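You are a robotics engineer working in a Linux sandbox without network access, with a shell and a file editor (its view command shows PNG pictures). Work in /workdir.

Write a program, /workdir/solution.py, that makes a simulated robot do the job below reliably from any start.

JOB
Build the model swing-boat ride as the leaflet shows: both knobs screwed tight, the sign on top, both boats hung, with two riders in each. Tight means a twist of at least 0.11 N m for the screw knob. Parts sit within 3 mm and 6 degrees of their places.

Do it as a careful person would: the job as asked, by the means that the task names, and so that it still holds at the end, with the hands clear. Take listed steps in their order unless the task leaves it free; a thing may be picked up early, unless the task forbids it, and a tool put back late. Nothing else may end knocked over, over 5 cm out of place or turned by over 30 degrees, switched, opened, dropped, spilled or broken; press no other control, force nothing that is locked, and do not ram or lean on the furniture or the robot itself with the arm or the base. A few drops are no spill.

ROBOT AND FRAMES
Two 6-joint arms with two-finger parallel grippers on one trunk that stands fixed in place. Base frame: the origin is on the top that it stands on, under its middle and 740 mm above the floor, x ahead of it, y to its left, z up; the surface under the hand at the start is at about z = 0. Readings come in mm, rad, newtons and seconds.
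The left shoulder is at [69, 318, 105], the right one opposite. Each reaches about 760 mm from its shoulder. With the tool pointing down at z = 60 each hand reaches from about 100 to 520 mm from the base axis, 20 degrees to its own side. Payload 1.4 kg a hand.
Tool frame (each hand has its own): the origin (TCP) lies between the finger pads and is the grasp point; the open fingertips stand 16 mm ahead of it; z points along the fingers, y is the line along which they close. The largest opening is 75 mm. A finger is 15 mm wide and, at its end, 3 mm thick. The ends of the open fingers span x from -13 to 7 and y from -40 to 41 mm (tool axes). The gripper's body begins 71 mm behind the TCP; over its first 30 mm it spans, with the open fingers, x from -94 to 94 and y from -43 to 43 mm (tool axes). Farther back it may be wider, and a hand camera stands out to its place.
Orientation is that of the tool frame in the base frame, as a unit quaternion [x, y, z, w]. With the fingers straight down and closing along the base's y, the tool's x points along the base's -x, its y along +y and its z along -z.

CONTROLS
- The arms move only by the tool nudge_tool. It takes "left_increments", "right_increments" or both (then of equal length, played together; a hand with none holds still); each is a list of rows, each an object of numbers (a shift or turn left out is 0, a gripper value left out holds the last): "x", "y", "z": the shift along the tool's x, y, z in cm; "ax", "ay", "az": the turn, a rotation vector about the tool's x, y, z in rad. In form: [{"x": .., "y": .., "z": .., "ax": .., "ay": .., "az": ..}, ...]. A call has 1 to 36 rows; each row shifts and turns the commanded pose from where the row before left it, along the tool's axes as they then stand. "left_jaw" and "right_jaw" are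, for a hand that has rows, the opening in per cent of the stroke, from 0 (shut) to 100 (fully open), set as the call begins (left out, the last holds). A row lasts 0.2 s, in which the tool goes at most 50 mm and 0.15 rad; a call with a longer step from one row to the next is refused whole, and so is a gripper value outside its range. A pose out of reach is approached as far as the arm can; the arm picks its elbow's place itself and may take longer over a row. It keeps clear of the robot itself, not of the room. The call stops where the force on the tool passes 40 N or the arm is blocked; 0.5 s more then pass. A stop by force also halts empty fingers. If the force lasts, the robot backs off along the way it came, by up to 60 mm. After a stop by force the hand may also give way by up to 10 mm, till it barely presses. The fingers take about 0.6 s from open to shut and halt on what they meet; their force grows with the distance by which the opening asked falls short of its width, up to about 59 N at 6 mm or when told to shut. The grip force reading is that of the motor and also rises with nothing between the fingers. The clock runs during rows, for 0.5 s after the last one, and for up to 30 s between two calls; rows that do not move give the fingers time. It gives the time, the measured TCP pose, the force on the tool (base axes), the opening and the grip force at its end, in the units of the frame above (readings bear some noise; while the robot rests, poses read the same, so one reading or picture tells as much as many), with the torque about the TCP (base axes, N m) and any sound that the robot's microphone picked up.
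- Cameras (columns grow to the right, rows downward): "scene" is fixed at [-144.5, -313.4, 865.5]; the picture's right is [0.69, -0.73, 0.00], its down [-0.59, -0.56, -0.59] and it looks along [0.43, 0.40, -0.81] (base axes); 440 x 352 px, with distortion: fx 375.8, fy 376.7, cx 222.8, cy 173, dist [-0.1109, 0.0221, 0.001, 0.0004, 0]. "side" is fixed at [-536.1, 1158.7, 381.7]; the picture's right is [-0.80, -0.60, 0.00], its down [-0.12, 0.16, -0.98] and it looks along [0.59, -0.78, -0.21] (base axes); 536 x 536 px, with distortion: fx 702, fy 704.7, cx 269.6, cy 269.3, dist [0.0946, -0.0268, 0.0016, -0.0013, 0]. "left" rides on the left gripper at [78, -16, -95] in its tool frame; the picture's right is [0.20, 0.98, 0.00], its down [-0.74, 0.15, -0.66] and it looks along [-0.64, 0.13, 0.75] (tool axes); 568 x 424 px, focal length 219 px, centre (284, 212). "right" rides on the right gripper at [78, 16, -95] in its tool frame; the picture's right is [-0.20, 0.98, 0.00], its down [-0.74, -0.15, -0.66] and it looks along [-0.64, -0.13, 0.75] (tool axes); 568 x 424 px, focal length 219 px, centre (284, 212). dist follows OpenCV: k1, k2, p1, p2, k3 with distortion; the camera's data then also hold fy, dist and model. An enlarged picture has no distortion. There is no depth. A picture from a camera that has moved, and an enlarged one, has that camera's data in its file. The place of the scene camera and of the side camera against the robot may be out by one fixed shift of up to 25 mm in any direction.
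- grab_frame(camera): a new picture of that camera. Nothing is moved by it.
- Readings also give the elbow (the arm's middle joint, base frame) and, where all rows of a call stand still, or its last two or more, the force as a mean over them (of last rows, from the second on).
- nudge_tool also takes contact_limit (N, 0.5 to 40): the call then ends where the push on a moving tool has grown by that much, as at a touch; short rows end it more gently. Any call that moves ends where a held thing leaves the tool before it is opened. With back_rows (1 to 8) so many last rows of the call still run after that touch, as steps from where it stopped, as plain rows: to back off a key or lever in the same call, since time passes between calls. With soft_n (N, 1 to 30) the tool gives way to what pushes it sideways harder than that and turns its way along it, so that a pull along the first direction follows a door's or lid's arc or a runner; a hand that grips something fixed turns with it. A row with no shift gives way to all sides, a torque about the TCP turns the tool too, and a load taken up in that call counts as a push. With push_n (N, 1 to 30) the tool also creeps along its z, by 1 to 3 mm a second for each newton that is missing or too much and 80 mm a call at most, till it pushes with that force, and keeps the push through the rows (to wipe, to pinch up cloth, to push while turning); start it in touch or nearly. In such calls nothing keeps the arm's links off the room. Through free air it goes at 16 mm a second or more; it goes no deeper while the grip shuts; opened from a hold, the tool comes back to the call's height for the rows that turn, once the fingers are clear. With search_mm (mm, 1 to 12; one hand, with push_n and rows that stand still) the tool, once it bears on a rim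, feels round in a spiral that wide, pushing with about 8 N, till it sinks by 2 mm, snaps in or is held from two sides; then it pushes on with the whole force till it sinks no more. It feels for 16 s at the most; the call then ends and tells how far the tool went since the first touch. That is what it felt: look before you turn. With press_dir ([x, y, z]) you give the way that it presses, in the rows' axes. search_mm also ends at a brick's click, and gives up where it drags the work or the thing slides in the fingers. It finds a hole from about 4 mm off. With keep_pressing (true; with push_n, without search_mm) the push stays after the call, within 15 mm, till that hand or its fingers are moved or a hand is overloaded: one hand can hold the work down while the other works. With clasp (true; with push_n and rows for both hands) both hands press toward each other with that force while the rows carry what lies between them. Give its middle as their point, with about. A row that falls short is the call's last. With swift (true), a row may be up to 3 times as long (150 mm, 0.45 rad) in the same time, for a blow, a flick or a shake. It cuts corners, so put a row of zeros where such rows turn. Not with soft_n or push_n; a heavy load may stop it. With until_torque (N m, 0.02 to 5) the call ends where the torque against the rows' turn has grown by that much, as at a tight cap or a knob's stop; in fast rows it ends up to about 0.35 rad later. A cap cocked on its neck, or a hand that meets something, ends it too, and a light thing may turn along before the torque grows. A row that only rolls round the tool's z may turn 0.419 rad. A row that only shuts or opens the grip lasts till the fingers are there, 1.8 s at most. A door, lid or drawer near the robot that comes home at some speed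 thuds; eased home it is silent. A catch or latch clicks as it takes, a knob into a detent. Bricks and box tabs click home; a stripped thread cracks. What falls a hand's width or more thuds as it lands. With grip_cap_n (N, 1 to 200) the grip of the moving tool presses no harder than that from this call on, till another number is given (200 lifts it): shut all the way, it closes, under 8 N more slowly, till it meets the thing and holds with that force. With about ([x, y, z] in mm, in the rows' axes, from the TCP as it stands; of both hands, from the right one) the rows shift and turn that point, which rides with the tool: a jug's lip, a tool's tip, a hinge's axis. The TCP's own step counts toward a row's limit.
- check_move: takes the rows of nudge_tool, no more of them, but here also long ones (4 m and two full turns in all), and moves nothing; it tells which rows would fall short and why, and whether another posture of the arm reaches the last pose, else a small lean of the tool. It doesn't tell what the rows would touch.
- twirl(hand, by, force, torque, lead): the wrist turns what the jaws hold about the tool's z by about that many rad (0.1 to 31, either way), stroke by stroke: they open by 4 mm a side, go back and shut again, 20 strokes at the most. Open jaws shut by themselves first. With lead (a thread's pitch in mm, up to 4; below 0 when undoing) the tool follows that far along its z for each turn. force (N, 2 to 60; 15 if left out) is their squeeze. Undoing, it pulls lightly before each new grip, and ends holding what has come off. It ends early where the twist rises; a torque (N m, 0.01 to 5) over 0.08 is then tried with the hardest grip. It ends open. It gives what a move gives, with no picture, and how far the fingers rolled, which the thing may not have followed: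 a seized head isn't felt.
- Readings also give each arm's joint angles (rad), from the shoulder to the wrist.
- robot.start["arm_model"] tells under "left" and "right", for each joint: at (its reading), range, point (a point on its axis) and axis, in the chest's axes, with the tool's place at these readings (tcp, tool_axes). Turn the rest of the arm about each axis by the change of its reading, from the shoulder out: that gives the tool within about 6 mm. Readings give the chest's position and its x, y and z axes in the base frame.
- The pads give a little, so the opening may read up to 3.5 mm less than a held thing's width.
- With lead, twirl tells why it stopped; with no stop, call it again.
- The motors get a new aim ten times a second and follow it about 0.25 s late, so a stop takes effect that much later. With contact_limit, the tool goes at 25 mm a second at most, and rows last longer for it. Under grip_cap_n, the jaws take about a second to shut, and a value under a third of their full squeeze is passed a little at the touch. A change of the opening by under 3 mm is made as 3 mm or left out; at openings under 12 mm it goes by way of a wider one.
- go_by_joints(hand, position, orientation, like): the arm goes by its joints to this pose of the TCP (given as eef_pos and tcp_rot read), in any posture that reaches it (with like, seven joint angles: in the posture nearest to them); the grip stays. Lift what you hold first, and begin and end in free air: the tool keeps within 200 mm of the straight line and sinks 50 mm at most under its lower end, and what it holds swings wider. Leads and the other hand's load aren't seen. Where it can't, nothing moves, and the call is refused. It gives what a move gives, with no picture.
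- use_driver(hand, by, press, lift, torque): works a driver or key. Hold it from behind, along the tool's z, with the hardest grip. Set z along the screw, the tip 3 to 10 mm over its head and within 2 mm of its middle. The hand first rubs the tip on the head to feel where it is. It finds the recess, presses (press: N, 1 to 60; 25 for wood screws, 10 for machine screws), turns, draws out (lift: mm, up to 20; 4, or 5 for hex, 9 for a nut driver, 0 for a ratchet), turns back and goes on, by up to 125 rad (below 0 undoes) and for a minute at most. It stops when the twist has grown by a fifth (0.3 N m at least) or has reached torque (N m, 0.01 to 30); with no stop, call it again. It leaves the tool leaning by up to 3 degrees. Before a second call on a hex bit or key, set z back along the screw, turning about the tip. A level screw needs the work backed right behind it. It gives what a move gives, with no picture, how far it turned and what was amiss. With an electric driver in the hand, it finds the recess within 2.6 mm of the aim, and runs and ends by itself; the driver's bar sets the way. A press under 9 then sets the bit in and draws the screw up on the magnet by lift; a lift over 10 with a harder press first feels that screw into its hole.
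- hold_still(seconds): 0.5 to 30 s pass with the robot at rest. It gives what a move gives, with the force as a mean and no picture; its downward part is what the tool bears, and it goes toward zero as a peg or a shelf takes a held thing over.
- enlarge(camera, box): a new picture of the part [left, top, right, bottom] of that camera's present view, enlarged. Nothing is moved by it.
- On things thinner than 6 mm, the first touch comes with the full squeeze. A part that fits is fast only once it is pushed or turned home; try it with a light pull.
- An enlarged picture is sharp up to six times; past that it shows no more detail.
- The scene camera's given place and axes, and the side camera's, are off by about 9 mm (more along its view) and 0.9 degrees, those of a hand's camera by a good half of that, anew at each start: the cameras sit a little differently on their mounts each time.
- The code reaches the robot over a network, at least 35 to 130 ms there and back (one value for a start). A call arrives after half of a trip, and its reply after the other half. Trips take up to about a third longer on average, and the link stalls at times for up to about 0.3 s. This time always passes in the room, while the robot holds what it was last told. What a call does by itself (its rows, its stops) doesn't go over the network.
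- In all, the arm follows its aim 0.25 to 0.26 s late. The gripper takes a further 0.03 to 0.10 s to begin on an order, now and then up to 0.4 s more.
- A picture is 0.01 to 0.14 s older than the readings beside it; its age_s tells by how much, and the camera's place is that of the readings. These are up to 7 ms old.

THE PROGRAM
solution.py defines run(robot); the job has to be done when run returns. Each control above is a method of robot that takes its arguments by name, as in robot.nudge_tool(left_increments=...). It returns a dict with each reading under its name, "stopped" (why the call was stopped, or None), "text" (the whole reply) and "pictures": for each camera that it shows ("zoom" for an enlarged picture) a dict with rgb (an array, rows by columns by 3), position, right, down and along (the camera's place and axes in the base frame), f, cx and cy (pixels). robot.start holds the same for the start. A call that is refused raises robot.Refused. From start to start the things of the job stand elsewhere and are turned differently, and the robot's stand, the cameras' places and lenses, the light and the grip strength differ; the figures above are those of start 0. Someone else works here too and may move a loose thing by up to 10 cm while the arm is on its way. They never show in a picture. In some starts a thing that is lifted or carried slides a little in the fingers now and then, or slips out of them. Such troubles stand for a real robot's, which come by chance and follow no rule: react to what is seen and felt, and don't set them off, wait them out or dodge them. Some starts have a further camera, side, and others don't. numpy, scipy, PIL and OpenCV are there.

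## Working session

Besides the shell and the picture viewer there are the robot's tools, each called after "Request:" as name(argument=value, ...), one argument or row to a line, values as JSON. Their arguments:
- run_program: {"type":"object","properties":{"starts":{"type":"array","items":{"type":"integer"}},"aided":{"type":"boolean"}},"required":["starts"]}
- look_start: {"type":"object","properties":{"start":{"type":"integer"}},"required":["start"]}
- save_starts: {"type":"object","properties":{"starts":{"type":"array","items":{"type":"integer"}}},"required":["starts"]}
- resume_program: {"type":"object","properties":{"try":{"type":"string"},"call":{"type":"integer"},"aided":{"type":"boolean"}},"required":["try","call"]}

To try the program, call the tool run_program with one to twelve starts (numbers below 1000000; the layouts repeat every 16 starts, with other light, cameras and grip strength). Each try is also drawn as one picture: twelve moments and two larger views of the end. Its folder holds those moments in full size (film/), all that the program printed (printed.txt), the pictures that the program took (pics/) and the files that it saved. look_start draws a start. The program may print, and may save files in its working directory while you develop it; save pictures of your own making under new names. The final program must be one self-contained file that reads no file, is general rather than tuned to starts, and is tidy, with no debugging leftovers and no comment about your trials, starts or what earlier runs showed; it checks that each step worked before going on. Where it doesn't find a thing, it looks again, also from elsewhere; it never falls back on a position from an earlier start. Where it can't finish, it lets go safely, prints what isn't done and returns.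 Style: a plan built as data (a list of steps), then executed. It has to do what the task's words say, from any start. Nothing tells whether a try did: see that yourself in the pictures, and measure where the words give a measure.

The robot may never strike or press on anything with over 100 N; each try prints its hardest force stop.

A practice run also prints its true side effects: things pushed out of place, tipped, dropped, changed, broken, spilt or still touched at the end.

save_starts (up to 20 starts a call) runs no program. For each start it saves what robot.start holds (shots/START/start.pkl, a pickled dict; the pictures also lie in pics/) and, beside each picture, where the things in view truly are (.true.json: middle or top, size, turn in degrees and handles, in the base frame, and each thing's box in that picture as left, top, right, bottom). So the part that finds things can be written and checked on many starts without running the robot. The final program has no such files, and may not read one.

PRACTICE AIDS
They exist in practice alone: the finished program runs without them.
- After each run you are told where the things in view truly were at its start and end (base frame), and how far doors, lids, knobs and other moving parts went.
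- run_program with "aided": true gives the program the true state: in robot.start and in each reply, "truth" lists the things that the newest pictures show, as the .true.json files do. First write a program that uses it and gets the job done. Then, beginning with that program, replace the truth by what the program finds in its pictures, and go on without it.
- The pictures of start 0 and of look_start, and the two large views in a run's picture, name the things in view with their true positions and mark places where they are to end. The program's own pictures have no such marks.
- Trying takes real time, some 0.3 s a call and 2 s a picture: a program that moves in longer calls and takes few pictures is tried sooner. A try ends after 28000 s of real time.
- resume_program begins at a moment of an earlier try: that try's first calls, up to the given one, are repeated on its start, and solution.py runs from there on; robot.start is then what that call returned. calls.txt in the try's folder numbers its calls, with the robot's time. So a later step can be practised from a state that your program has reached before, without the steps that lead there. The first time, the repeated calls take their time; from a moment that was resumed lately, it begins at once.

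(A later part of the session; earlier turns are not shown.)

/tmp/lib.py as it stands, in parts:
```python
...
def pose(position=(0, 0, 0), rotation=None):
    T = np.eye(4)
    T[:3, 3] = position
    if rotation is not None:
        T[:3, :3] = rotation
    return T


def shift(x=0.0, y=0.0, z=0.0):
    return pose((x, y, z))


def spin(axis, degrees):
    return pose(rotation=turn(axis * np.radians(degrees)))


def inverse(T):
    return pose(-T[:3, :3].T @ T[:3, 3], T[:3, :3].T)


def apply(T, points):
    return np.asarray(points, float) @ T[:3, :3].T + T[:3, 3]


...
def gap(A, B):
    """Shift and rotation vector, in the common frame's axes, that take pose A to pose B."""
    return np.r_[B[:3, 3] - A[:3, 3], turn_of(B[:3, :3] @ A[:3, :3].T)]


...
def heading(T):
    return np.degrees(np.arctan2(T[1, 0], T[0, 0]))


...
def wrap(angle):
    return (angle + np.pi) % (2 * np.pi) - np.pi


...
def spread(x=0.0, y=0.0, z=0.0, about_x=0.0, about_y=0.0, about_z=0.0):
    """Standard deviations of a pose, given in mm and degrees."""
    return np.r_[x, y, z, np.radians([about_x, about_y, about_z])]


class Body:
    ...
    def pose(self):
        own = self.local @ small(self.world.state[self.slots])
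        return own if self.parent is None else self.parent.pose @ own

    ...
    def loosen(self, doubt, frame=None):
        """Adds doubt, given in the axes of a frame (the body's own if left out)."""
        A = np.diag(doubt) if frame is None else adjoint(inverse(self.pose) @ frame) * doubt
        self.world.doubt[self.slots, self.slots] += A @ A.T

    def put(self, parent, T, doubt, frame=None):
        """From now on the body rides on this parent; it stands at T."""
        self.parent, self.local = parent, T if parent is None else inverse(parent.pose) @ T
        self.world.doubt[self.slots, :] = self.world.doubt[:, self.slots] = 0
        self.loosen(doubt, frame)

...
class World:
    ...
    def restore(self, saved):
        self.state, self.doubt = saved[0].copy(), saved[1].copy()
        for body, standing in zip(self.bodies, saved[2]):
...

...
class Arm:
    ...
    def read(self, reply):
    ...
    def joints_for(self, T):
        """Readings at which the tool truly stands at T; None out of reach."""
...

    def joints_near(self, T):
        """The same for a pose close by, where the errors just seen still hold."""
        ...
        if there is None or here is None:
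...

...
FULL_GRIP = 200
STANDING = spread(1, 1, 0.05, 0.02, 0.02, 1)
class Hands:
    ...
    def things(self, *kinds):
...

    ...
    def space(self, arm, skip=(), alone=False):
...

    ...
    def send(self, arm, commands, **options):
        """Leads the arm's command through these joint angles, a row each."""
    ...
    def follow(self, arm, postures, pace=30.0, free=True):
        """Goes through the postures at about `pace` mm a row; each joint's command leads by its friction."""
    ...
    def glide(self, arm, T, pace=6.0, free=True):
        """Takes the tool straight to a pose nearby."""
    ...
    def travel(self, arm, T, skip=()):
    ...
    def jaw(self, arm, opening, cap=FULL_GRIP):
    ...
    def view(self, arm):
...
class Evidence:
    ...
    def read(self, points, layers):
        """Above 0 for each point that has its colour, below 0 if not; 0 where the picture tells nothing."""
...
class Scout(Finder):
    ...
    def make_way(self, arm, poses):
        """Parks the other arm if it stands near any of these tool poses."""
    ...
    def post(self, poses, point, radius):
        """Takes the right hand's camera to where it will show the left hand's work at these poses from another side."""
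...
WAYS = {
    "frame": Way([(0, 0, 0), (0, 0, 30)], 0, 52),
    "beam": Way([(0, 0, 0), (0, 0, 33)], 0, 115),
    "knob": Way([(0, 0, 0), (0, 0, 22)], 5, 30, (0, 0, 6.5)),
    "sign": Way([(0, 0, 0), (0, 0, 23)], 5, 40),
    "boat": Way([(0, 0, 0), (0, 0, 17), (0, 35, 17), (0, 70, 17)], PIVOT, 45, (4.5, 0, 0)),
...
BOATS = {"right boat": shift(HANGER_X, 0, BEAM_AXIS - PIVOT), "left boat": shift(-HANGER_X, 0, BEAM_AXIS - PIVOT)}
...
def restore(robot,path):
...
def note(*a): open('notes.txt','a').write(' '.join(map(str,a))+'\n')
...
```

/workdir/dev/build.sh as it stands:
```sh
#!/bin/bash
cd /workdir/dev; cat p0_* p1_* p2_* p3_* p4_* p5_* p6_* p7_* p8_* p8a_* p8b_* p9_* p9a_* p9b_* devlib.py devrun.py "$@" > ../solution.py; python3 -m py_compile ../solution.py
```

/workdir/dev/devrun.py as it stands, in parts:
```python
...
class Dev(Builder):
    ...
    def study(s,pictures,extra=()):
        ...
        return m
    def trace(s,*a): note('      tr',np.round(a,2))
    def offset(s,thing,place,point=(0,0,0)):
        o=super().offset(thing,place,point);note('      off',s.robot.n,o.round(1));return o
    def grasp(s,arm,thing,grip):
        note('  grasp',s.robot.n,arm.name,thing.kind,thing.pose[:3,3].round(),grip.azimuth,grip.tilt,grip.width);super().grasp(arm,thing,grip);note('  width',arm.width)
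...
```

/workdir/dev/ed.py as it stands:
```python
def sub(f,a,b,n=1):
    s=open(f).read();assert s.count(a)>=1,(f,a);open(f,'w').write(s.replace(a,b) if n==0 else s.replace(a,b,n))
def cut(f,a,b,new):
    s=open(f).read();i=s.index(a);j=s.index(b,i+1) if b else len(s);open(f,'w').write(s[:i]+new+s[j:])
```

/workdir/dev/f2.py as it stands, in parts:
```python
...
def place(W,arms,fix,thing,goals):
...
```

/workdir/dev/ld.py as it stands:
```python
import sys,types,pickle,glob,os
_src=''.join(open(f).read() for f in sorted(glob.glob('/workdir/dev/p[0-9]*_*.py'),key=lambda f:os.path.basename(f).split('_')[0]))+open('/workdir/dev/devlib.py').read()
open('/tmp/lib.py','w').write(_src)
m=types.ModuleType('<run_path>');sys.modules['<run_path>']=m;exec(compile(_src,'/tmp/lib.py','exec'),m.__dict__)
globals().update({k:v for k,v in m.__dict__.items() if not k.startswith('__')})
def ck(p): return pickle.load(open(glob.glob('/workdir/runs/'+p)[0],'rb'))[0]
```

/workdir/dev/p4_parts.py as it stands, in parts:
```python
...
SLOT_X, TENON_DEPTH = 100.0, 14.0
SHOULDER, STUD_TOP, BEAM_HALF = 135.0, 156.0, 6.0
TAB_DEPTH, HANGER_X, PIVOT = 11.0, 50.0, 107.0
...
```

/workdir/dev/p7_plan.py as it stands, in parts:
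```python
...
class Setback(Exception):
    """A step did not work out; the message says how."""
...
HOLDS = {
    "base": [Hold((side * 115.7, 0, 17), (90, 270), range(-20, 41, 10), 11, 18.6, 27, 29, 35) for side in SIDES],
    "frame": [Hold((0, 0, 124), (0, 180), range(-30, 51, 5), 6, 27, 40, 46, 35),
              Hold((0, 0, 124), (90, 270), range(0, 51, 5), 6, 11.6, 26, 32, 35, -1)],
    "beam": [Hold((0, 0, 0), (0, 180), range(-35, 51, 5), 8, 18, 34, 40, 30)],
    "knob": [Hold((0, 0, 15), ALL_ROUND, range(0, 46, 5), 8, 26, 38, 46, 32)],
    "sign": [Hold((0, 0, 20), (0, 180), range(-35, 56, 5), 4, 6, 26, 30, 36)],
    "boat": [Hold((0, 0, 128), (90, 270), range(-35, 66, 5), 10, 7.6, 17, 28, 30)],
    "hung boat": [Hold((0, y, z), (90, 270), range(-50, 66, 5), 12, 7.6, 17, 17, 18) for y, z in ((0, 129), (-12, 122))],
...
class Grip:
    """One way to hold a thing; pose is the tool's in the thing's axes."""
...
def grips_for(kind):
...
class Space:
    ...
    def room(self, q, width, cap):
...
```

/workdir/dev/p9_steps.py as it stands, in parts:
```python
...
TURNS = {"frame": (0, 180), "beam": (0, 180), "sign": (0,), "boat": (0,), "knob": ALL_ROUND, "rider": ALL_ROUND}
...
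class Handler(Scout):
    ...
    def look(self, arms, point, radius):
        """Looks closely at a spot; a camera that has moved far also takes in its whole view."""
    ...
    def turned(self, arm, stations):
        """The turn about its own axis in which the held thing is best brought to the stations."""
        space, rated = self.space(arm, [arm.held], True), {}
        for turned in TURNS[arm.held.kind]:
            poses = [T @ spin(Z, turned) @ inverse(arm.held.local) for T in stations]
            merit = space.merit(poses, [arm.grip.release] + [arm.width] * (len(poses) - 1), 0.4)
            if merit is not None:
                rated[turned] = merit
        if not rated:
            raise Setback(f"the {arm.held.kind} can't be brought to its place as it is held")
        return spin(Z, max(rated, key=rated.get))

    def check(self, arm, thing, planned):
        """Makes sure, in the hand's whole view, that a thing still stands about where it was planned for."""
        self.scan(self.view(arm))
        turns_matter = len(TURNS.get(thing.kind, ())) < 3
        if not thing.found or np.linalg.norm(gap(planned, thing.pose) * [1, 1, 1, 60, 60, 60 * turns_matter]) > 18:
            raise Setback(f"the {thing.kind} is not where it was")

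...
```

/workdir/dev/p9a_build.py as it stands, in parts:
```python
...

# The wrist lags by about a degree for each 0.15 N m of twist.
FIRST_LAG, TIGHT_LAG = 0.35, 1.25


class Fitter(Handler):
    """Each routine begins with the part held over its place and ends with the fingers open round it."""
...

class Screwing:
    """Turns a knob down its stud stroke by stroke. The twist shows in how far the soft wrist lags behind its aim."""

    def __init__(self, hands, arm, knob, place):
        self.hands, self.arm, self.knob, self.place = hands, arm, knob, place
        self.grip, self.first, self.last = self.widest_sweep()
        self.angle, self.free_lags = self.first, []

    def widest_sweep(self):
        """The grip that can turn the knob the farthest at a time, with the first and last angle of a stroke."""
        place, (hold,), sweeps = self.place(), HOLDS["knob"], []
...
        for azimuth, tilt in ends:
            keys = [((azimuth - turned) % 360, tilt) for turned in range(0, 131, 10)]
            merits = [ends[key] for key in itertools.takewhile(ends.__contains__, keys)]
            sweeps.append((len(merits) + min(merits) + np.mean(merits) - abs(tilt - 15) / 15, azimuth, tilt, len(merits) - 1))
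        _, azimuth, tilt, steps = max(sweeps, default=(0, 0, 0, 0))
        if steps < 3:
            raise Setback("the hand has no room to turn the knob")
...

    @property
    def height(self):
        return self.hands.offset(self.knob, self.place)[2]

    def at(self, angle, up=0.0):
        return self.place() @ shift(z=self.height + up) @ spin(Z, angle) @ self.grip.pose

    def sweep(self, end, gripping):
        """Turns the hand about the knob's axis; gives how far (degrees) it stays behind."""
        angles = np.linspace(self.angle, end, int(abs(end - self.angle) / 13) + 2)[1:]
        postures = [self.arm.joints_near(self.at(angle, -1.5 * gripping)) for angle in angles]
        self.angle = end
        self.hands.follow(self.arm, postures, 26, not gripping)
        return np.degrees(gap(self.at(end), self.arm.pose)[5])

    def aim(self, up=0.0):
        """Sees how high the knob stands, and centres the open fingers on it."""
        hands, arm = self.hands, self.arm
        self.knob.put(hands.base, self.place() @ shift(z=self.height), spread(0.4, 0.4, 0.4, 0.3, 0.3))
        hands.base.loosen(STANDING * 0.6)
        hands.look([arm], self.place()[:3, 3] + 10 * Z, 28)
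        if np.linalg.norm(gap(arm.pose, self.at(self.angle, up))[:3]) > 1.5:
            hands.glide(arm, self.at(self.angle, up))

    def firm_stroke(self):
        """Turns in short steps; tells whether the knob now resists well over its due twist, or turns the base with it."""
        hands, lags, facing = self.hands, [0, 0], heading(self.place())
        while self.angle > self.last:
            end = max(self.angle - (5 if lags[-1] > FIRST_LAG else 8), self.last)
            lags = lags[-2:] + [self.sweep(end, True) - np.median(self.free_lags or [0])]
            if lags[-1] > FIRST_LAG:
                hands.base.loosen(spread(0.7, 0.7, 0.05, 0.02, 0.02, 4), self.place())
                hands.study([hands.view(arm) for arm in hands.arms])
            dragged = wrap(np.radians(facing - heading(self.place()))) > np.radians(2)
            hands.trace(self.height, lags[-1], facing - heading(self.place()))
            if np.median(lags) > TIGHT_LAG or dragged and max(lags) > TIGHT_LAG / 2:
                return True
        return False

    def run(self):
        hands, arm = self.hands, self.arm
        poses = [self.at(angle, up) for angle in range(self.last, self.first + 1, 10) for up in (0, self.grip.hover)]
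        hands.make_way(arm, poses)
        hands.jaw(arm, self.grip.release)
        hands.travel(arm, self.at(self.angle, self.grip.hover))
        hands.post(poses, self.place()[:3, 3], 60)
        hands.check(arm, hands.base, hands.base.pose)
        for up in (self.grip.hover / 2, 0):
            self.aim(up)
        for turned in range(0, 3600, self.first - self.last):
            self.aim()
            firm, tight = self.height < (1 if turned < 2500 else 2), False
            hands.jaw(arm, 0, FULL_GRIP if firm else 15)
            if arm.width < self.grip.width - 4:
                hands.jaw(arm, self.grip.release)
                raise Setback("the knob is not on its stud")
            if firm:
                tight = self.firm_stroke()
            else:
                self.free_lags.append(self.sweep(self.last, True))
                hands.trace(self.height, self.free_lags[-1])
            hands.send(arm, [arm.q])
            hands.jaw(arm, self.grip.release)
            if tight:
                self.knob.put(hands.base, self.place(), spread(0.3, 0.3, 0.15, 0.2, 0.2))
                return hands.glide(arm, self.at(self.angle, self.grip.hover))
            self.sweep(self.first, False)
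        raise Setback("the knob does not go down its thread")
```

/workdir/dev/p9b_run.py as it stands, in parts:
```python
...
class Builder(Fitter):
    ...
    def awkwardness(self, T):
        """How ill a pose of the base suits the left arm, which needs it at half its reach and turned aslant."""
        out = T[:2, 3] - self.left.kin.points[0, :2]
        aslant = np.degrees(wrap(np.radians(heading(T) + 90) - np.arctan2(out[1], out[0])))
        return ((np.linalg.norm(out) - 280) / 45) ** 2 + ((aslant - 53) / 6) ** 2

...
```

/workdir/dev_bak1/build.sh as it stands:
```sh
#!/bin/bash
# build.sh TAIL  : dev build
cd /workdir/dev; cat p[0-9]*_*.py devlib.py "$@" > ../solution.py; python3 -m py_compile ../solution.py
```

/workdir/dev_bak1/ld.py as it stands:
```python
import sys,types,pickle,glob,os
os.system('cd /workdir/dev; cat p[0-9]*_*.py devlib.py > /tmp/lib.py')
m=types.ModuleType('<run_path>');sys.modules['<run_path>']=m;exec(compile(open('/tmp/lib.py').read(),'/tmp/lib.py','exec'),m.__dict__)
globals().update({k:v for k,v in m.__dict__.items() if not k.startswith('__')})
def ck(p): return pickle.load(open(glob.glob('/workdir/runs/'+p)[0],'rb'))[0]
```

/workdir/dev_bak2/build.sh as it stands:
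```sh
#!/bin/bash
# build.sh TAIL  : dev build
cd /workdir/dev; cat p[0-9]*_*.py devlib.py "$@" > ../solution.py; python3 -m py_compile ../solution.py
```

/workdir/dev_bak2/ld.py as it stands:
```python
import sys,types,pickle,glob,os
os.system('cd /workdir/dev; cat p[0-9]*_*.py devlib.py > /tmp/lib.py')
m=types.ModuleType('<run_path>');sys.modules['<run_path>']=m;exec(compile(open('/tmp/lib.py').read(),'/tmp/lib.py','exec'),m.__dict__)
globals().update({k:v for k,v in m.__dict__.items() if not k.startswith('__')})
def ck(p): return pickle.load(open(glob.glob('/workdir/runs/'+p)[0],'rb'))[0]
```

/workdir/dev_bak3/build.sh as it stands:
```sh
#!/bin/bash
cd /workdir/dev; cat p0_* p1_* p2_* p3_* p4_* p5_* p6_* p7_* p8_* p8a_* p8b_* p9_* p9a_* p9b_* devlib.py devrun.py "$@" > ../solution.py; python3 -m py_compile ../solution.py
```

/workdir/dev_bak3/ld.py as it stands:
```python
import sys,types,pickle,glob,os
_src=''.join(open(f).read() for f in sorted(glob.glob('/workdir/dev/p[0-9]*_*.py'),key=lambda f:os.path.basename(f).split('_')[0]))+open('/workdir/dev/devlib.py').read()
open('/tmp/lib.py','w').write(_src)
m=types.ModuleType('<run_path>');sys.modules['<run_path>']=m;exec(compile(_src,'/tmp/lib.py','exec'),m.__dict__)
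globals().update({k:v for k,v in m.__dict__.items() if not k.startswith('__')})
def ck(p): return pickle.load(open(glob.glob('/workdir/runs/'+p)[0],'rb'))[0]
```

```bash
cd /workdir; for s in 1 2 13 12; do echo == $s; awk '/STEP right knob/,/STEP sign/' runs/046_start$s/notes.txt | grep "tr \|STEP" | tr -d '[]' | awk '{ if ($1=="tr") {if (NF==4) printf "%s/%s/%s ", $2,$3,$4; else printf "(%s/%s) ",$2,$3} else print "\n"$0 }' | sed 's/\(([^)]*) \)\{1,\}\(([^)]*) ([^)]*) ([^)]*) \)/.. \2/' | cut -c1-900; grep "centre\|accept" runs/046_start$s/notes.txt | tr '\n' ';' | sed 's/true-est//g; s/  */ /g'; done
```

```text
== 1

STEP right knob 240 246

STEP right knob 277 277
.. (1.96/0.36) (1.68/0.34) (1.56/0.35) 0.82/-0.23/0. 0.82/-0.25/0. 0.82/0./0. 0.82/0.09/0. 0.82/0.19/0. 0.77/0.43/0.1 0.77/0.33/0.1 0.77/0.08/0.1 0.88/0.38/0.05 0.86/0.38/-0.05 0.86/0.25/-0.05 0.83/0.44/0.08 0.85/0.55/0.13 0.85/0.34/0.13 0.85/0.25/0.13 0.85/0.27/0.13 0.85/0.3/0.13 0.99/0.44/0.48 1.09/0.39/0.46 0.6/0.2/0. 0.6/-0.04/0. 0.6/0.1/0. 0.6/-0.02/0. 0.6/0.26/0. 0.6/0.16/0. 0.52/0.42/0.23 0.52/-0.09/0.23 0.52/0.2/0.23 0.53/0.39/0.27 0.53/0.3/0.27 0.53/0.23/0.27 0.53/0.32/0.27 0.59/0.37/0.3 0.59/0.05/0.3 0.59/0.07/0.3 0.59/0.09/0.3 0.59/0.06/0.3 0.39/-0.25/0. 0.39/-0.1/0. 0.39/0.17/0. 0.39/-0.04/0. 0.39/0.11/0. 0.39/0.19/0. 0.39/-0.13/0. 0.39/0.03/0. 0.39/0.07/0. 0.41/0.46/0.24 0.33/0.39/0.28 0.31/0.47/0.3 0.32/0.61/0.34 0.37/0.66/0.24 0.42/1.02/0.37 0.49/0.86/0.27 0.53/0.85/0.5 0.57/1.11/1.21 0.6/1.15/6.37 
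STEP left knob 494 494

STEP left knob 537 522
.. (1.63/0.15) (1.24/0.36) (1.2/0.71) 1./-0.09/0. 1./0.24/0. 1./0.22/0. 0.78/0.57/-3.47 0.65/0.55/-3.46 0.65/0.33/-3.46 0.65/0.51/-3.34 0.61/0.57/-3.12 0.61/0.57/-3.12 0.58/0.75/-3.18 0.55/0.51/-3.18 0.53/0.52/-3.01 0.51/0.36/-2.98 0.57/0.29/0. 0.41/0.42/-0.23 0.41/0.29/-0.23 0.32/0.43/0.05 0.19/0.43/-0.2 0.19/0.13/-0.2 0.16/0.4/-0.05 0.12/0.49/-0.03 0.08/0.62/-0.01 0.04/0.37/0.08 0.04/0.21/0.08 0.02/0.43/0.03 0.01/0.52/-0.03 0.39/-0.09/0. 0.23/0.64/0.18 0.11/0.66/0.35 -0./0.81/0.45 -0.07/1.44/0.38 -0.11/1.54/0.21 
STEP sign 794 773
 accept 158 0.7 [-0.2 -0.1 -0. ] tilt 0; accept 200 0.84 [ 0.2 1.5 -0. ] tilt 0; accept 240 0.78 [-0.7 -0.7 -0. ] tilt 0; accept 277 0.9 [ 0.5 -0.7 -0.5] tilt 0; accept 537 0.82 [ 0. -1.5 -0.2] tilt 0; accept 836 0.68 [-0.2 1.4 -0.5] tilt 0; accept 908 0.82 [-0.3 1.5 0.3] tilt 1; accept 950 0.8 [-0.5 0.3 0.2] tilt 0; accept 993 0.76 [-1. 0.7 -1.1] tilt 4; accept 1035 0.71 [-0.4 1.8 -0.7] tilt 0; accept 1081 0.73 [-1. 0.2 0.1] tilt 2; accept 1121 0.67 [ 0.7 -0.3 0.4] tilt 1; centre 1123 [-0.5 1.5 0.2] tilt 1; centre 1125 [-0.3 0.9 0.2] tilt 1;== 2

STEP right knob 185 189

STEP right knob 226 218
.. (1.83/0.05) (1.59/0.01) (1.04/0.1) 0.79/-0.29/0. 0.79/-0.23/0. 0.79/-0.19/0. 0.79/0.02/0. 0.79/-0.38/0. 0.79/0.21/0. 0.79/0.03/0. 0.79/-0.16/0. 0.79/-0.02/0. 0.79/0.12/0. 0.49/0.38/0.74 0.38/0.39/0.61 0.38/0.34/0.61 0.45/0.8/0.18 0.44/0.55/0.74 0.43/0.75/2.66 
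STEP left knob 374 396

STEP left knob 447 444
.. (1.71/-0.04) (1.55/-0.06) (1.05/0.22) 0.8/-0.19/0. 0.8/0.25/0. 0.8/0.12/0. 0.8/0.12/0. 0.8/0.04/0. 0.8/0.1/0. 0.8/-0.13/0. 0.8/-0.02/0. 0.8/-0.2/0. 0.8/0.05/0. 0.8/-0.02/0. 0.8/0.01/0. 0.8/0.12/0. 0.8/0.14/0. 0.8/-0.33/0. 0.8/-0.02/0. 0.8/-0.17/0. 0.8/-0.09/0. 0.8/-0.06/0. 0.8/0.09/0. 0.53/0.6/-2.62 0.53/0.27/-2.62 0.44/0.86/-2.59 0.44/0.21/-2.59 0.36/0.86/-2.53 0.34/0.93/-2.43 0.33/1.21/-2.43 0.29/1.51/-2.42 0.27/1.47/-2.43 
STEP sign 627 632
 accept 104 0.9 [ 0.6 -1.2 0. ] tilt 0; accept 145 0.75 [ 0.4 1. -0. ] tilt 0; accept 185 0.65 [-0.2 -1. 0. ] tilt 0; accept 226 0.8 [ 0.6 -1.2 -0.7] tilt 0; accept 447 0.84 [ 1. -0.2 0.1] tilt 0; accept 672 0.87 [ 1.1 0.9 -0.5] tilt 0; accept 744 0.6 [0.4 0. 0.2] tilt 1; accept 836 0.62 [ 0.5 -0. 0.2] tilt 0; accept 878 0.73 [-0.5 0.5 -0.3] tilt 2; accept 952 0.75 [ 1.2 0. -0.2] tilt 0; accept 1024 0.57 [ 0.4 0.8 -0.9] tilt 2; accept 1094 0.67 [ 1.5 1.2 -0.1] tilt 2; centre 1099 [ 0.3 -0. -0.1] tilt 0; centre 1104 [0.6 0.5 0.1] tilt 2;== 13

STEP right knob 167 172

STEP right knob 208 204
.. (1.87/0.5) (1.54/0.29) (1.28/0.45) 0.97/0.13/0. 0.82/0.4/0.44 0.77/0.69/1.11 0.78/0.58/2.43 
STEP left knob 353 389

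STEP left knob 407 425
.. (1.46/0.39) (1.19/-0.17) (1.1/-0.2) 0.96/-0.08/0. 0.96/-0.03/0. 0.96/0.05/0. 0.96/0.15/0. 0.96/0.23/0. 0.96/0./0. 0.81/0.38/-0.38 0.81/0.23/-0.38 0.69/0.37/-0.28 0.69/-0.08/-0.28 0.66/-0.1/0. 0.66/0.01/0. 0.66/0.17/0. 0.66/0.05/0. 0.66/0.28/0. 0.66/0.3/0. 0.66/0.04/0. 0.66/-0.1/0. 0.66/-0.15/0. 0.58/-0.17/0. 0.58/-0.07/0. 0.58/-0.1/0. 0.58/0.14/0. 0.58/-0.07/0. 0.58/0.24/0. 0.58/0.09/0. 0.58/0.06/0. 0.45/0.78/0.22 0.57/0.34/0. 0.36/0.68/0.41 0.23/0.41/0.45 0.12/0.77/0.43 0.07/1.24/0.65 0.06/1.71/1.15 0.04/1.94/4.04 
STEP sign 667 666
 accept 89 0.77 [ 0.3 -0.2 -0. ] tilt 0; accept 126 0.89 [ 0.5 -0.3 0. ] tilt 0; accept 167 0.72 [0.5 0.9 0. ] tilt 0; accept 208 0.88 [-0.5 0.3 -0.7] tilt 0; accept 407 0.85 [-0.2 -1.1 -0.7] tilt 0; accept 709 0.72 [-0.5 1.3 -0.5] tilt 0; accept 755 0.69 [ 0.1 -0. 0.1] tilt 0; accept 802 0.7 [-0.3 1. 0.1] tilt 0; accept 848 0.75 [-0.4 0.8 -0.7] tilt 2; accept 892 0.47 [-1.1 0.4 -0.5] tilt 1; accept 939 0.59 [-0.2 0.9 -0.7] tilt 4; accept 1001 0.63 [-1. 1.9 -0.5] tilt 2; centre 1006 [0.2 0.2 0. ] tilt 0; centre 1038 [ 0.1 0.1 -0. ] tilt 0;== 12

STEP right knob 200 221

STEP right knob 245 257
.. (1.9/0.46) (1.65/0.18) (1.39/0.21) 0.93/-0.17/0. 0.93/-0.11/0. 0.93/0.1/0. 0.93/0.16/0. 0.93/0.09/0. 0.93/0.19/0. 0.81/0.35/0.16 0.81/0.33/0.16 0.81/0.2/0.16 0.81/0.03/0.16 0.82/0.46/0.11 0.79/0.42/-0.01 0.74/0.45/-0.22 0.74/0.21/-0.22 0.72/0.59/-0.4 0.71/0.48/-0.47 0.67/0.68/-0.35 0.63/0.51/-0.31 0.39/-0.18/0. 0.39/0.06/0. 0.39/0.27/0. 0.31/1./0.3 0.28/0.97/0.41 0.27/1.31/0.63 0.3/1.38/3.56 
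STEP left knob 438 462

STEP left knob 507 511
.. (2.11/0.16) (1.61/0.) (1.49/0.03) 0.99/0.27/0. 0.99/0.05/0. 0.99/0.32/0. 1.05/0.58/-1.08 1.05/-0.01/-1.08 1.05/0./-1.08 1.05/0.14/-1.08 1.05/0.19/-1.08 0.97/0.44/-0.65 0.97/0.12/-0.65 0.91/0.59/-0.64 0.9/0.54/-0.62 0.87/0.58/-0.67 0.86/0.73/-0.73 0.84/0.74/-0.68 0.88/0.02/0. 0.88/-0.01/0. 0.88/0.12/0. 0.69/0.46/-0.28 0.68/0.43/-0.32 0.62/0.59/-0.25 0.58/0.46/-0.21 0.58/0.33/-0.21 0.58/0.67/-0. 0.55/0.39/0.05 0.54/0.81/-0.01 0.54/1.04/-0.05 0.56/0.87/-0.09 0.56/1.51/-0.17 0.57/1.45/-0.22 
STEP sign 724 736
 accept 113 0.87 [ 0.3 0.7 -0. ] tilt 0; accept 155 0.88 [-0.3 -0.7 -0. ] tilt 0; accept 200 0.72 [ 0.9 -0.3 -0. ] tilt 0; accept 245 0.89 [-0. -0.2 -0.7] tilt 0; accept 507 0.86 [-0.3 0.3 -0.5] tilt 0; accept 766 0.83 [-1. 0.3 -0.5] tilt 0; accept 811 0.74 [-0.1 0.1 0. ] tilt 0; accept 904 0.69 [-0.4 -0.2 -0. ] tilt 0; accept 951 0.75 [-0.2 0.4 -0.9] tilt 2; accept 1039 0.57 [-0.8 -0.7 -0.2] tilt 2; accept 1114 0.54 [0.1 1. 0.1] tilt 4; accept 1180 0.7 [0. 0.6 0.2] tilt 1; centre 1185 [-0.4 -0.2 -0.1] tilt 0; centre 1190 [-0.1 0.4 0. ] tilt 1;
```

```bash
cd /workdir/dev; ls ../runs/045_start2/*.pkl ../runs/046_start13/*.pkl | tr '\n' ' '; cat > x21.py <<'EOF'
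def run(robot):
    import glob
    f=sorted(glob.glob('/workdir/runs/045_start2/ck_*firm.pkl'))[-1]
    B=restore(robot,f);B.SNAP=False;arm=B.left
    knob,hold,height,high,low,P=B.sc
    at=lambda a,sink=0:P@shift(z=height-sink)@spin(Z,a)@hold
    angle=high;y0=None
    for cap in (8,8,15,15):
        B.follow(arm,[arm.joints_near(at(a)) for a in np.linspace(angle,high,10)[1:]],28);angle=high
        B.jaw(arm,0,cap);print('cap',cap,arm.width,arm.grip_force)
        for end in np.arange(high-26,low-1,-26):
            B.follow(arm,[arm.joints_near(at(a,1.5)) for a in np.linspace(angle,end,3)[1:]],26,False);angle=end
            lag=np.degrees(gap(at(end),arm.pose)[5]);tq=B.robot.last['left_torque'];B.robot.grab_frame(camera='scene')
            tr={t['name']+str(int(t['centre'][2]>150)):t for t in B.robot.truth};k=tr.get('screw knob1');b=tr['ride base0']
            if y0 is None: y0=b['yaw']
            print(end,round(lag,2),tq[2],k and k.get('yaw'),b['yaw'],b['centre'][:2])
            if abs(b['yaw']-y0)>10: break
        B.send(arm,[arm.q]);B.jaw(arm,38)
        if abs(b['yaw']-y0)>10: break
EOF
./build.sh x21.py
```

```text
../runs/045_start2/ck_297_firm.pkl ../runs/045_start2/ck_303_firm.pkl ../runs/045_start2/ck_309_firm.pkl ../runs/045_start2/ck_347_firm.pkl ../runs/046_start13/ck_1001_15.pkl ../runs/046_start13/ck_1006_16.pkl ../runs/046_start13/ck_1038_17.pkl ../runs/046_start13/ck_126_3.pkl ../runs/046_start13/ck_167_4.pkl ../runs/046_start13/ck_208_5.pkl ../runs/046_start13/ck_28_0.pkl ../runs/046_start13/ck_353_6.pkl ../runs/046_start13/ck_407_7.pkl ../runs/046_start13/ck_46_1.pkl ../runs/046_start13/ck_667_8.pkl ../runs/046_start13/ck_709_9.pkl ../runs/046_start13/ck_755_10.pkl ../runs/046_start13/ck_802_11.pkl ../runs/046_start13/ck_848_12.pkl ../runs/046_start13/ck_892_13.pkl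 ../runs/046_start13/ck_89_2.pkl ../runs/046_start13/ck_939_14.pkl 
```

```bash
cd /workdir/dev; sed -i "s#f=sorted(glob.*#f='/workdir/runs/045_start2/ck_309_firm.pkl'#" x21.py; cat > /tmp/hdr.py <<'EOF'
class Exp(Dev): pass
EOF
./build.sh /tmp/hdr.py x21.py
```

```text
(no output)
```

Request:
resume_program(
  try="045_start2",
  call=309,
  aided=true,
)

```text
start 2: the program ran to its end; ended at 655 s after 56 calls; force stops 0; side effects: none; picture: runs/047_start2/film.png
truly, at the start (base frame, mm): ride base middle [336.0, 77.0, 11.0], turned -89.0 degrees; a-frame middle [380.0, 386.0, 91.0], turned -93.0 degrees; a-frame middle [375.0, 286.0, 91.0], turned -93.0 degrees; cross beam middle [194.0, 365.0, 34.0], turned -93.0 degrees; swing boat middle [395.0, -138.0, 88.0], turned -87.0 degrees; swing boat middle [401.0, -238.0, 88.0], turned -87.0 degrees; rider doll middle [224.0, -133.0, 39.0], turned -87.0 degrees; rider doll middle [227.0, -188.0, 39.0], turned -87.0 degrees; rider doll middle [231.0, -243.0, 39.0], turned -87.0 degrees; rider doll middle [234.0, -298.0, 39.0], turned -87.0 degrees; ride sign middle [294.0, -214.0, 33.0], turned -87.0 degrees; screw knob middle [265.0, 392.0, 34.0], turned -93.0 degrees; screw knob middle [260.0, 292.0, 34.0], turned -93.0 degrees; boat board middle [329.0, -212.0, 10.0], turned -87.0 degrees; frame board middle [304.0, 360.0, 14.0], turned -93.0 degrees; swing-boat ride leaflet middle [612.0, 62.0, 133.0], turned -91.0 degrees
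truly, at the end (base frame, mm): ride base middle [287.0, 94.0, 11.0], turned -84.0 degrees; a-frame middle [277.0, 194.0, 93.0], turned 96.0 degrees; a-frame middle [297.0, -5.0, 93.0], turned -84.0 degrees; cross beam middle [287.0, 95.0, 163.0], turned 95.0 degrees; swing boat middle [395.0, -138.0, 88.0], turned -87.0 degrees; swing boat middle [401.0, -238.0, 88.0], turned -87.0 degrees; rider doll middle [224.0, -133.0, 39.0], turned -87.0 degrees; rider doll middle [227.0, -188.0, 39.0], turned -87.0 degrees; rider doll middle [231.0, -243.0, 39.0], turned -87.0 degrees; ride sign middle [294.0, -214.0, 33.0], turned -87.0 degrees; screw knob middle [265.0, 392.0, 34.0], turned -93.0 degrees; screw knob middle [297.0, -5.0, 183.0], turned -120.0 degrees; boat board middle [329.0, -212.0, 10.0], turned -87.0 degrees; swing-boat ride leaflet middle [612.0, 62.0, 133.0], turned -91.0 degrees; frame board middle [304.0, 360.0, 14.0], turned -93.0 degrees
cap 8 25.2 10.8
74 0.15 0.09 -43.0 -84.0 [287.0, 94.0]
48 -0.1 0.15 -69.0 -84.0 [287.0, 94.0]
22 0.25 0.1 -94.0 -84.0 [287.0, 94.0]
-4 0.37 0.18 -107.0 -84.0 [287.0, 94.0]
-30 0.61 0.19 -112.0 -84.0 [287.0, 94.0]
cap 8 24.8 11.6
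74 0.42 0.2 -114.0 -84.0 [287.0, 94.0]
48 0.47 0.2 -114.0 -84.0 [287.0, 94.0]
22 0.53 0.13 -114.0 -84.0 [287.0, 94.0]
-4 0.39 0.19 -115.0 -84.0 [287.0, 94.0]
-30 0.5 0.18 -115.0 -84.0 [287.0, 94.0]
cap 15 24.8 14.5
74 0.57 0.18 -117.0 -84.0 [287.0, 94.0]
48 0.8 0.22 -118.0 -84.0 [287.0, 94.0]
22 0.81 0.27 -118.0 -84.0 [287.0, 94.0]
-4 1.19 0.25 -119.0 -84.0 [287.0, 94.0]
-30 0.64 0.29 -119.0 -84.0 [287.0, 94.0]
cap 15 24.4 15.0
74 0.78 0.26 -119.0 -84.0 [287.0, 94.0]
48 0.77 0.17 -120.0 -84.0 [287.0, 94.0]
22 0.87 0.23 -120.0 -84.0 [287.0, 94.0]
-4 1.05 0.25 -121.0 -84.0 [287.0, 94.0]
-30 1.0 0.23 -121.0 -84.0 [287.0, 94.0]
```

```bash
cd /workdir/dev; cat > h2.py <<'EOF'
exec(open('/workdir/dev/ld.py').read())
m.Dev=type('Dev',(Builder,),{})
for p,tilt in (('046_start1/ck_*_9.pkl',35),('046_start2/ck_*_9.pkl',65)):
    B=ck(p);L=B.left
    o=B.base.pose[:2,3]-L.kin.points[0,:2];print(p,round(np.linalg.norm(o)),round(heading(B.base.pose)+90-np.degrees(np.arctan2(o[1],o[0]))))
    boat=B.things('boat')[0];sp=B.space(L,B.things('boat'),True)
    for name in BOATS:
      S=[B.base.pose@BOATS[name]@shift(*o) for o in WAYS['boat'].stations]
      for g in grips_for('boat'):
        qs=[L.joints_for(T@g.pose) for T in S];jr=[L.kin.room(q) for q in qs]
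        if min(jr)>0.0:
            r=[sp.room(q,w,8) for q,w in zip(qs,[17,7.6,7.6,7.6])]
            if min(r)>-1: print(name,g.azimuth,g.tilt,np.round(jr,2),np.round(r,1))
EOF
python3 h2.py
```

```text
046_start1/ck_*_9.pkl 208 41
right boat 90 15 [0.13 0.06 0.08 0.09] [1.2 8.  8.  8. ]
right boat 90 20 [0.17 0.1  0.14 0.16] [1.3 8.  8.  8. ]
right boat 90 25 [0.21 0.15 0.2  0.24] [1.3 8.  8.  8. ]
right boat 90 30 [0.25 0.18 0.25 0.31] [1.4 8.  8.  8. ]
right boat 90 35 [0.28 0.22 0.31 0.38] [1.4 7.7 8.  8. ]
right boat 90 40 [0.31 0.25 0.36 0.45] [1.5 7.7 8.  8. ]
right boat 90 45 [0.34 0.27 0.41 0.52] [1.6 7.5 8.  8. ]
right boat 90 50 [0.36 0.3  0.46 0.6 ] [1.7 7.3 8.  8. ]
right boat 90 55 [0.37 0.31 0.51 0.68] [1.8 7.2 8.  8. ]
right boat 90 60 [0.38 0.32 0.56 0.63] [1.9 7.  8.  8. ]
right boat 90 65 [0.38 0.32 0.46 0.55] [2. 7. 8. 8.]
left boat 90 15 [0.13 0.06 0.11 0.14] [1.3 8.  8.  8. ]
left boat 90 20 [0.18 0.11 0.17 0.21] [1.4 8.  8.  8. ]
left boat 90 25 [0.22 0.16 0.23 0.29] [1.5 8.  8.  8. ]
left boat 90 30 [0.26 0.2  0.29 0.36] [1.6 8.  8.  8. ]
left boat 90 35 [0.3  0.24 0.35 0.44] [1.6 7.9 8.  8. ]
left boat 90 40 [0.33 0.28 0.41 0.51] [1.7 7.9 8.  8. ]
left boat 90 45 [0.35 0.3  0.47 0.59] [1.8 7.6 8.  8. ]
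left boat 90 50 [0.37 0.32 0.52 0.58] [1.9 7.6 8.  8. ]
left boat 90 55 [0.37 0.32 0.51 0.5 ] [2.  7.3 8.  8. ]
left boat 90 60 [0.35 0.3  0.44 0.42] [2.1 7.2 8.  8. ]
left boat 90 65 [0.32 0.27 0.37 0.34] [2.2 7.2 8.  8. ]
046_start2/ck_*_9.pkl 304 51
right boat 90 20 [0.11 0.03 0.04 0.02] [1.3 8.  8.  8. ]
right boat 90 25 [0.16 0.09 0.11 0.12] [1.3 8.  8.  8. ]
right boat 90 30 [0.22 0.14 0.18 0.21] [1.4 8.  8.  8. ]
right boat 90 35 [0.26 0.19 0.25 0.29] [1.5 7.7 8.  8. ]
right boat 90 40 [0.31 0.24 0.32 0.38] [1.5 7.7 8.  8. ]
right boat 90 45 [0.36 0.29 0.38 0.46] [1.6 7.5 8.  8. ]
right boat 90 50 [0.4  0.33 0.45 0.55] [1.7 7.4 8.  8. ]
right boat 90 55 [0.44 0.37 0.52 0.64] [1.8 7.2 8.  8. ]
right boat 90 60 [0.48 0.42 0.52 0.57] [1.9 7.  8.  8. ]
right boat 90 65 [0.38 0.38 0.43 0.49] [2. 7. 8. 8.]
right boat 270 -35 [0.29 0.24 0.15 0.02] [1.7 7.5 6.7 7.3]
left boat 90 15 [0.13 0.06 0.08 0.08] [1.3 8.  8.  8. ]
left boat 90 20 [0.19 0.12 0.15 0.17] [1.4 8.  8.  8. ]
left boat 90 25 [0.24 0.17 0.22 0.25] [1.5 8.  8.  8. ]
left boat 90 30 [0.29 0.22 0.29 0.33] [1.5 8.  8.  8. ]
left boat 90 35 [0.34 0.27 0.35 0.41] [1.6 7.9 8.  8. ]
left boat 90 40 [0.38 0.32 0.42 0.5 ] [1.7 7.9 8.  8. ]
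left boat 90 45 [0.42 0.36 0.48 0.58] [1.8 7.6 8.  8. ]
left boat 90 50 [0.46 0.4  0.55 0.67] [1.8 7.5 8.  8. ]
left boat 90 55 [0.5  0.44 0.62 0.68] [1.9 7.3 8.  8. ]
left boat 90 60 [0.51 0.48 0.6  0.59] [2.  7.2 8.  8. ]
left boat 90 65 [0.41 0.41 0.5  0.51] [2.1 7.2 8.  8. ]
```

```bash
cd /workdir/dev; python3 - <<'EOF'
from ed import *
sub('p7_plan.py',"10, 7.6, 17, 28, 30)","10, 7.6, 15.5, 28, 30)")
cut('p9_steps.py',"        space, rated = self.space(arm, [arm.held], True), {}\n        for turned in TURNS","    def check(self",'''        space, rated = self.space(arm, [arm.held], True), {}
        for width in (arm.grip.release, arm.width):
            for turned in TURNS[arm.held.kind]:
                poses = [T @ spin(Z, turned) @ inverse(arm.held.local) for T in stations]
                merit = space.merit(poses, [width] + [arm.width] * (len(poses) - 1), 0.4)
                if merit is not None:
                    rated[turned] = merit
            if rated:
                return spin(Z, max(rated, key=rated.get))
        raise Setback(f"the {arm.held.kind} can't be brought to its place as it is held")

''')
sub('p9a_build.py',"# The wrist lags by about a degree for each 0.15 N m of twist.\nFIRST_LAG, TIGHT_LAG = 0.35, 1.25\n\n\n","")
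cut('p9a_build.py',"class Screwing:",None,'''class Screwing:
    """Turns a knob down its stud stroke by stroke, with a grip so light that it slips once the knob is seated.

    A firm grip then turns it on till the base begins to follow on the table, which takes some 0.24 N m,
    or till the soft wrist lags so far behind its aim that the twist is as great.
    """
    LIGHT_GRIP, STEP, LAG_LIMIT = 15, 5, 1.9

    def __init__(self, hands, arm, knob, place):
        self.hands, self.arm, self.knob, self.place = hands, arm, knob, place
        self.grip, self.first, self.last = self.widest_sweep()
        self.angle = self.first

    def widest_sweep(self):
        """The grip that can turn the knob the farthest at a time, with the first and last angle of a stroke."""
        place, (hold,), sweeps = self.place(), HOLDS["knob"], []
        ends = self.hands.ends(self.arm, self.knob, [place, place @ shift(z=hold.hover)])
        for azimuth, tilt in ends:
            keys = [((azimuth - turned) % 360, tilt) for turned in range(0, 131, 10)]
            merits = [ends[key] for key in itertools.takewhile(ends.__contains__, keys)]
            sweeps.append((len(merits) + min(merits) + np.mean(merits) - abs(tilt - 15) / 15, azimuth, tilt, len(merits) - 1))
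        _, azimuth, tilt, steps = max(sweeps, default=(0, 0, 0, 0))
        if steps < 3:
            raise Setback("the hand has no room to turn the knob")
        return Grip(hold, 0, tilt), azimuth, azimuth - 10 * steps

    @property
    def height(self):
        return apply(inverse(self.place()), self.knob.pose[:3, 3])[2]

    def at(self, angle, up=0.0):
        return self.place() @ shift(z=self.height + up) @ spin(Z, angle) @ self.grip.pose

    def sweep(self, end, gripping):
        """Turns the hand about the knob's axis; gives how far (degrees) it stays behind."""
        angles = np.linspace(self.angle, end, int(abs(end - self.angle) / 13) + 2)[1:]
        postures = [self.arm.joints_near(self.at(angle, -1.5 * gripping)) for angle in angles]
        self.angle = end
        self.hands.follow(self.arm, postures, 26, not gripping)
        return np.degrees(gap(self.at(end), self.arm.pose)[5])

    def aim(self, up=0.0):
        """Sees how high the knob stands, and centres the open fingers on it."""
        hands, arm = self.hands, self.arm
        self.knob.put(hands.base, self.place() @ shift(z=self.height), spread(0.4, 0.4, 0.4, 0.3, 0.3))
        hands.base.loosen(STANDING * 0.5)
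        hands.look([arm], self.place()[:3, 3] + 10 * Z, 28)
        if np.linalg.norm(gap(arm.pose, self.at(self.angle, up))[:3]) > 1.5:
            hands.glide(arm, self.at(self.angle, up))

    def facing(self):
        """Sees how the base is turned (rad)."""
        self.hands.base.loosen(spread(1, 1, 0.05, 0.02, 0.02, 3), self.place())
        self.hands.study([self.hands.view(arm) for arm in self.hands.arms])
        return np.radians(heading(self.place()))

    @contextlib.contextmanager
    def stroke(self, force):
        """Within this, the fingers hold the knob at the beginning of a stroke."""
        hands, arm = self.hands, self.arm
        if self.angle != self.first:
            self.sweep(self.first, False)
        self.aim()
        try:
            hands.jaw(arm, 0, force)
            if arm.width < self.grip.width - 4:
                raise Setback("the knob is not on its stud")
            yield
        finally:
            hands.send(arm, [arm.q])
            hands.jaw(arm, self.grip.release)

    def resists(self):
        """Turns in short steps; tells whether the knob is tight before the stroke ends."""
        lags, facing = [0, 0], self.facing()
        while self.angle > self.last:
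            lags = lags[-2:] + [self.sweep(self.angle - self.STEP, True)]
            before, facing = facing, self.facing()
            self.hands.trace(self.height, lags[-1], np.degrees(wrap(before - facing)))
            if np.median(lags) > self.LAG_LIMIT or np.degrees(wrap(before - facing)) > 0.4 * self.STEP:
                return True
        return False

    def run(self):
        hands, arm, hover = self.hands, self.arm, self.grip.hover
        poses = [self.at(angle, up) for angle in range(self.last, self.first + 1, 10) for up in (0, hover)]
        hands.make_way(arm, poses)
        hands.jaw(arm, self.grip.release)
        hands.travel(arm, self.at(self.angle, hover))
        hands.post(poses, self.place()[:3, 3], 60)
        hands.check(arm, hands.base, hands.base.pose)
        for up in (hover / 2, 0):
            self.aim(up)
        for _ in range(0, int(360 * self.height / PITCH), self.first - self.last):
            with self.stroke(self.LIGHT_GRIP):
                hands.trace(self.height, self.sweep(self.last, True))
        if self.height > 2:
            raise Setback("the knob does not go down its thread")
        for _ in range(0, 720, self.first - self.last):
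            with self.stroke(FULL_GRIP):
                if self.resists():
                    break
        else:
            raise Setback("the knob does not get tight")
        self.knob.put(hands.base, self.place(), spread(0.3, 0.3, 0.15, 0.2, 0.2))
        hands.glide(arm, self.at(self.angle, hover))
''')
sub('p4_parts.py',"SHOULDER, STUD_TOP, BEAM_HALF = 135.0, 156.0, 6.0","SHOULDER, STUD_TOP, PITCH, BEAM_HALF = 135.0, 156.0, 1.0, 6.0")
sub('p9b_run.py',"(aslant - 53) / 6","(aslant - 54) / 6")
s=open('devrun.py').read()
s=s.replace("    def trace(s,*a): note('      tr',np.round(a,2))","""    def trace(s,*a):
        k=[t for t in s.robot.truth or [] if t['name']=='screw knob' and t['centre'][2]>150];b=[t['yaw'] for t in s.robot.truth or [] if t['name']=='ride base']
        k=sorted(k,key=lambda t:np.linalg.norm(t['centre']-s.left.pose[:3,3]))
        note('      tr',np.round(a,2),(k[0]['yaw']-b[0],b[0]) if k and b and len(a)>2 else '')""")
open('devrun.py','w').write(s)
EOF
./build.sh x18.py
```

```text
(no output)
```

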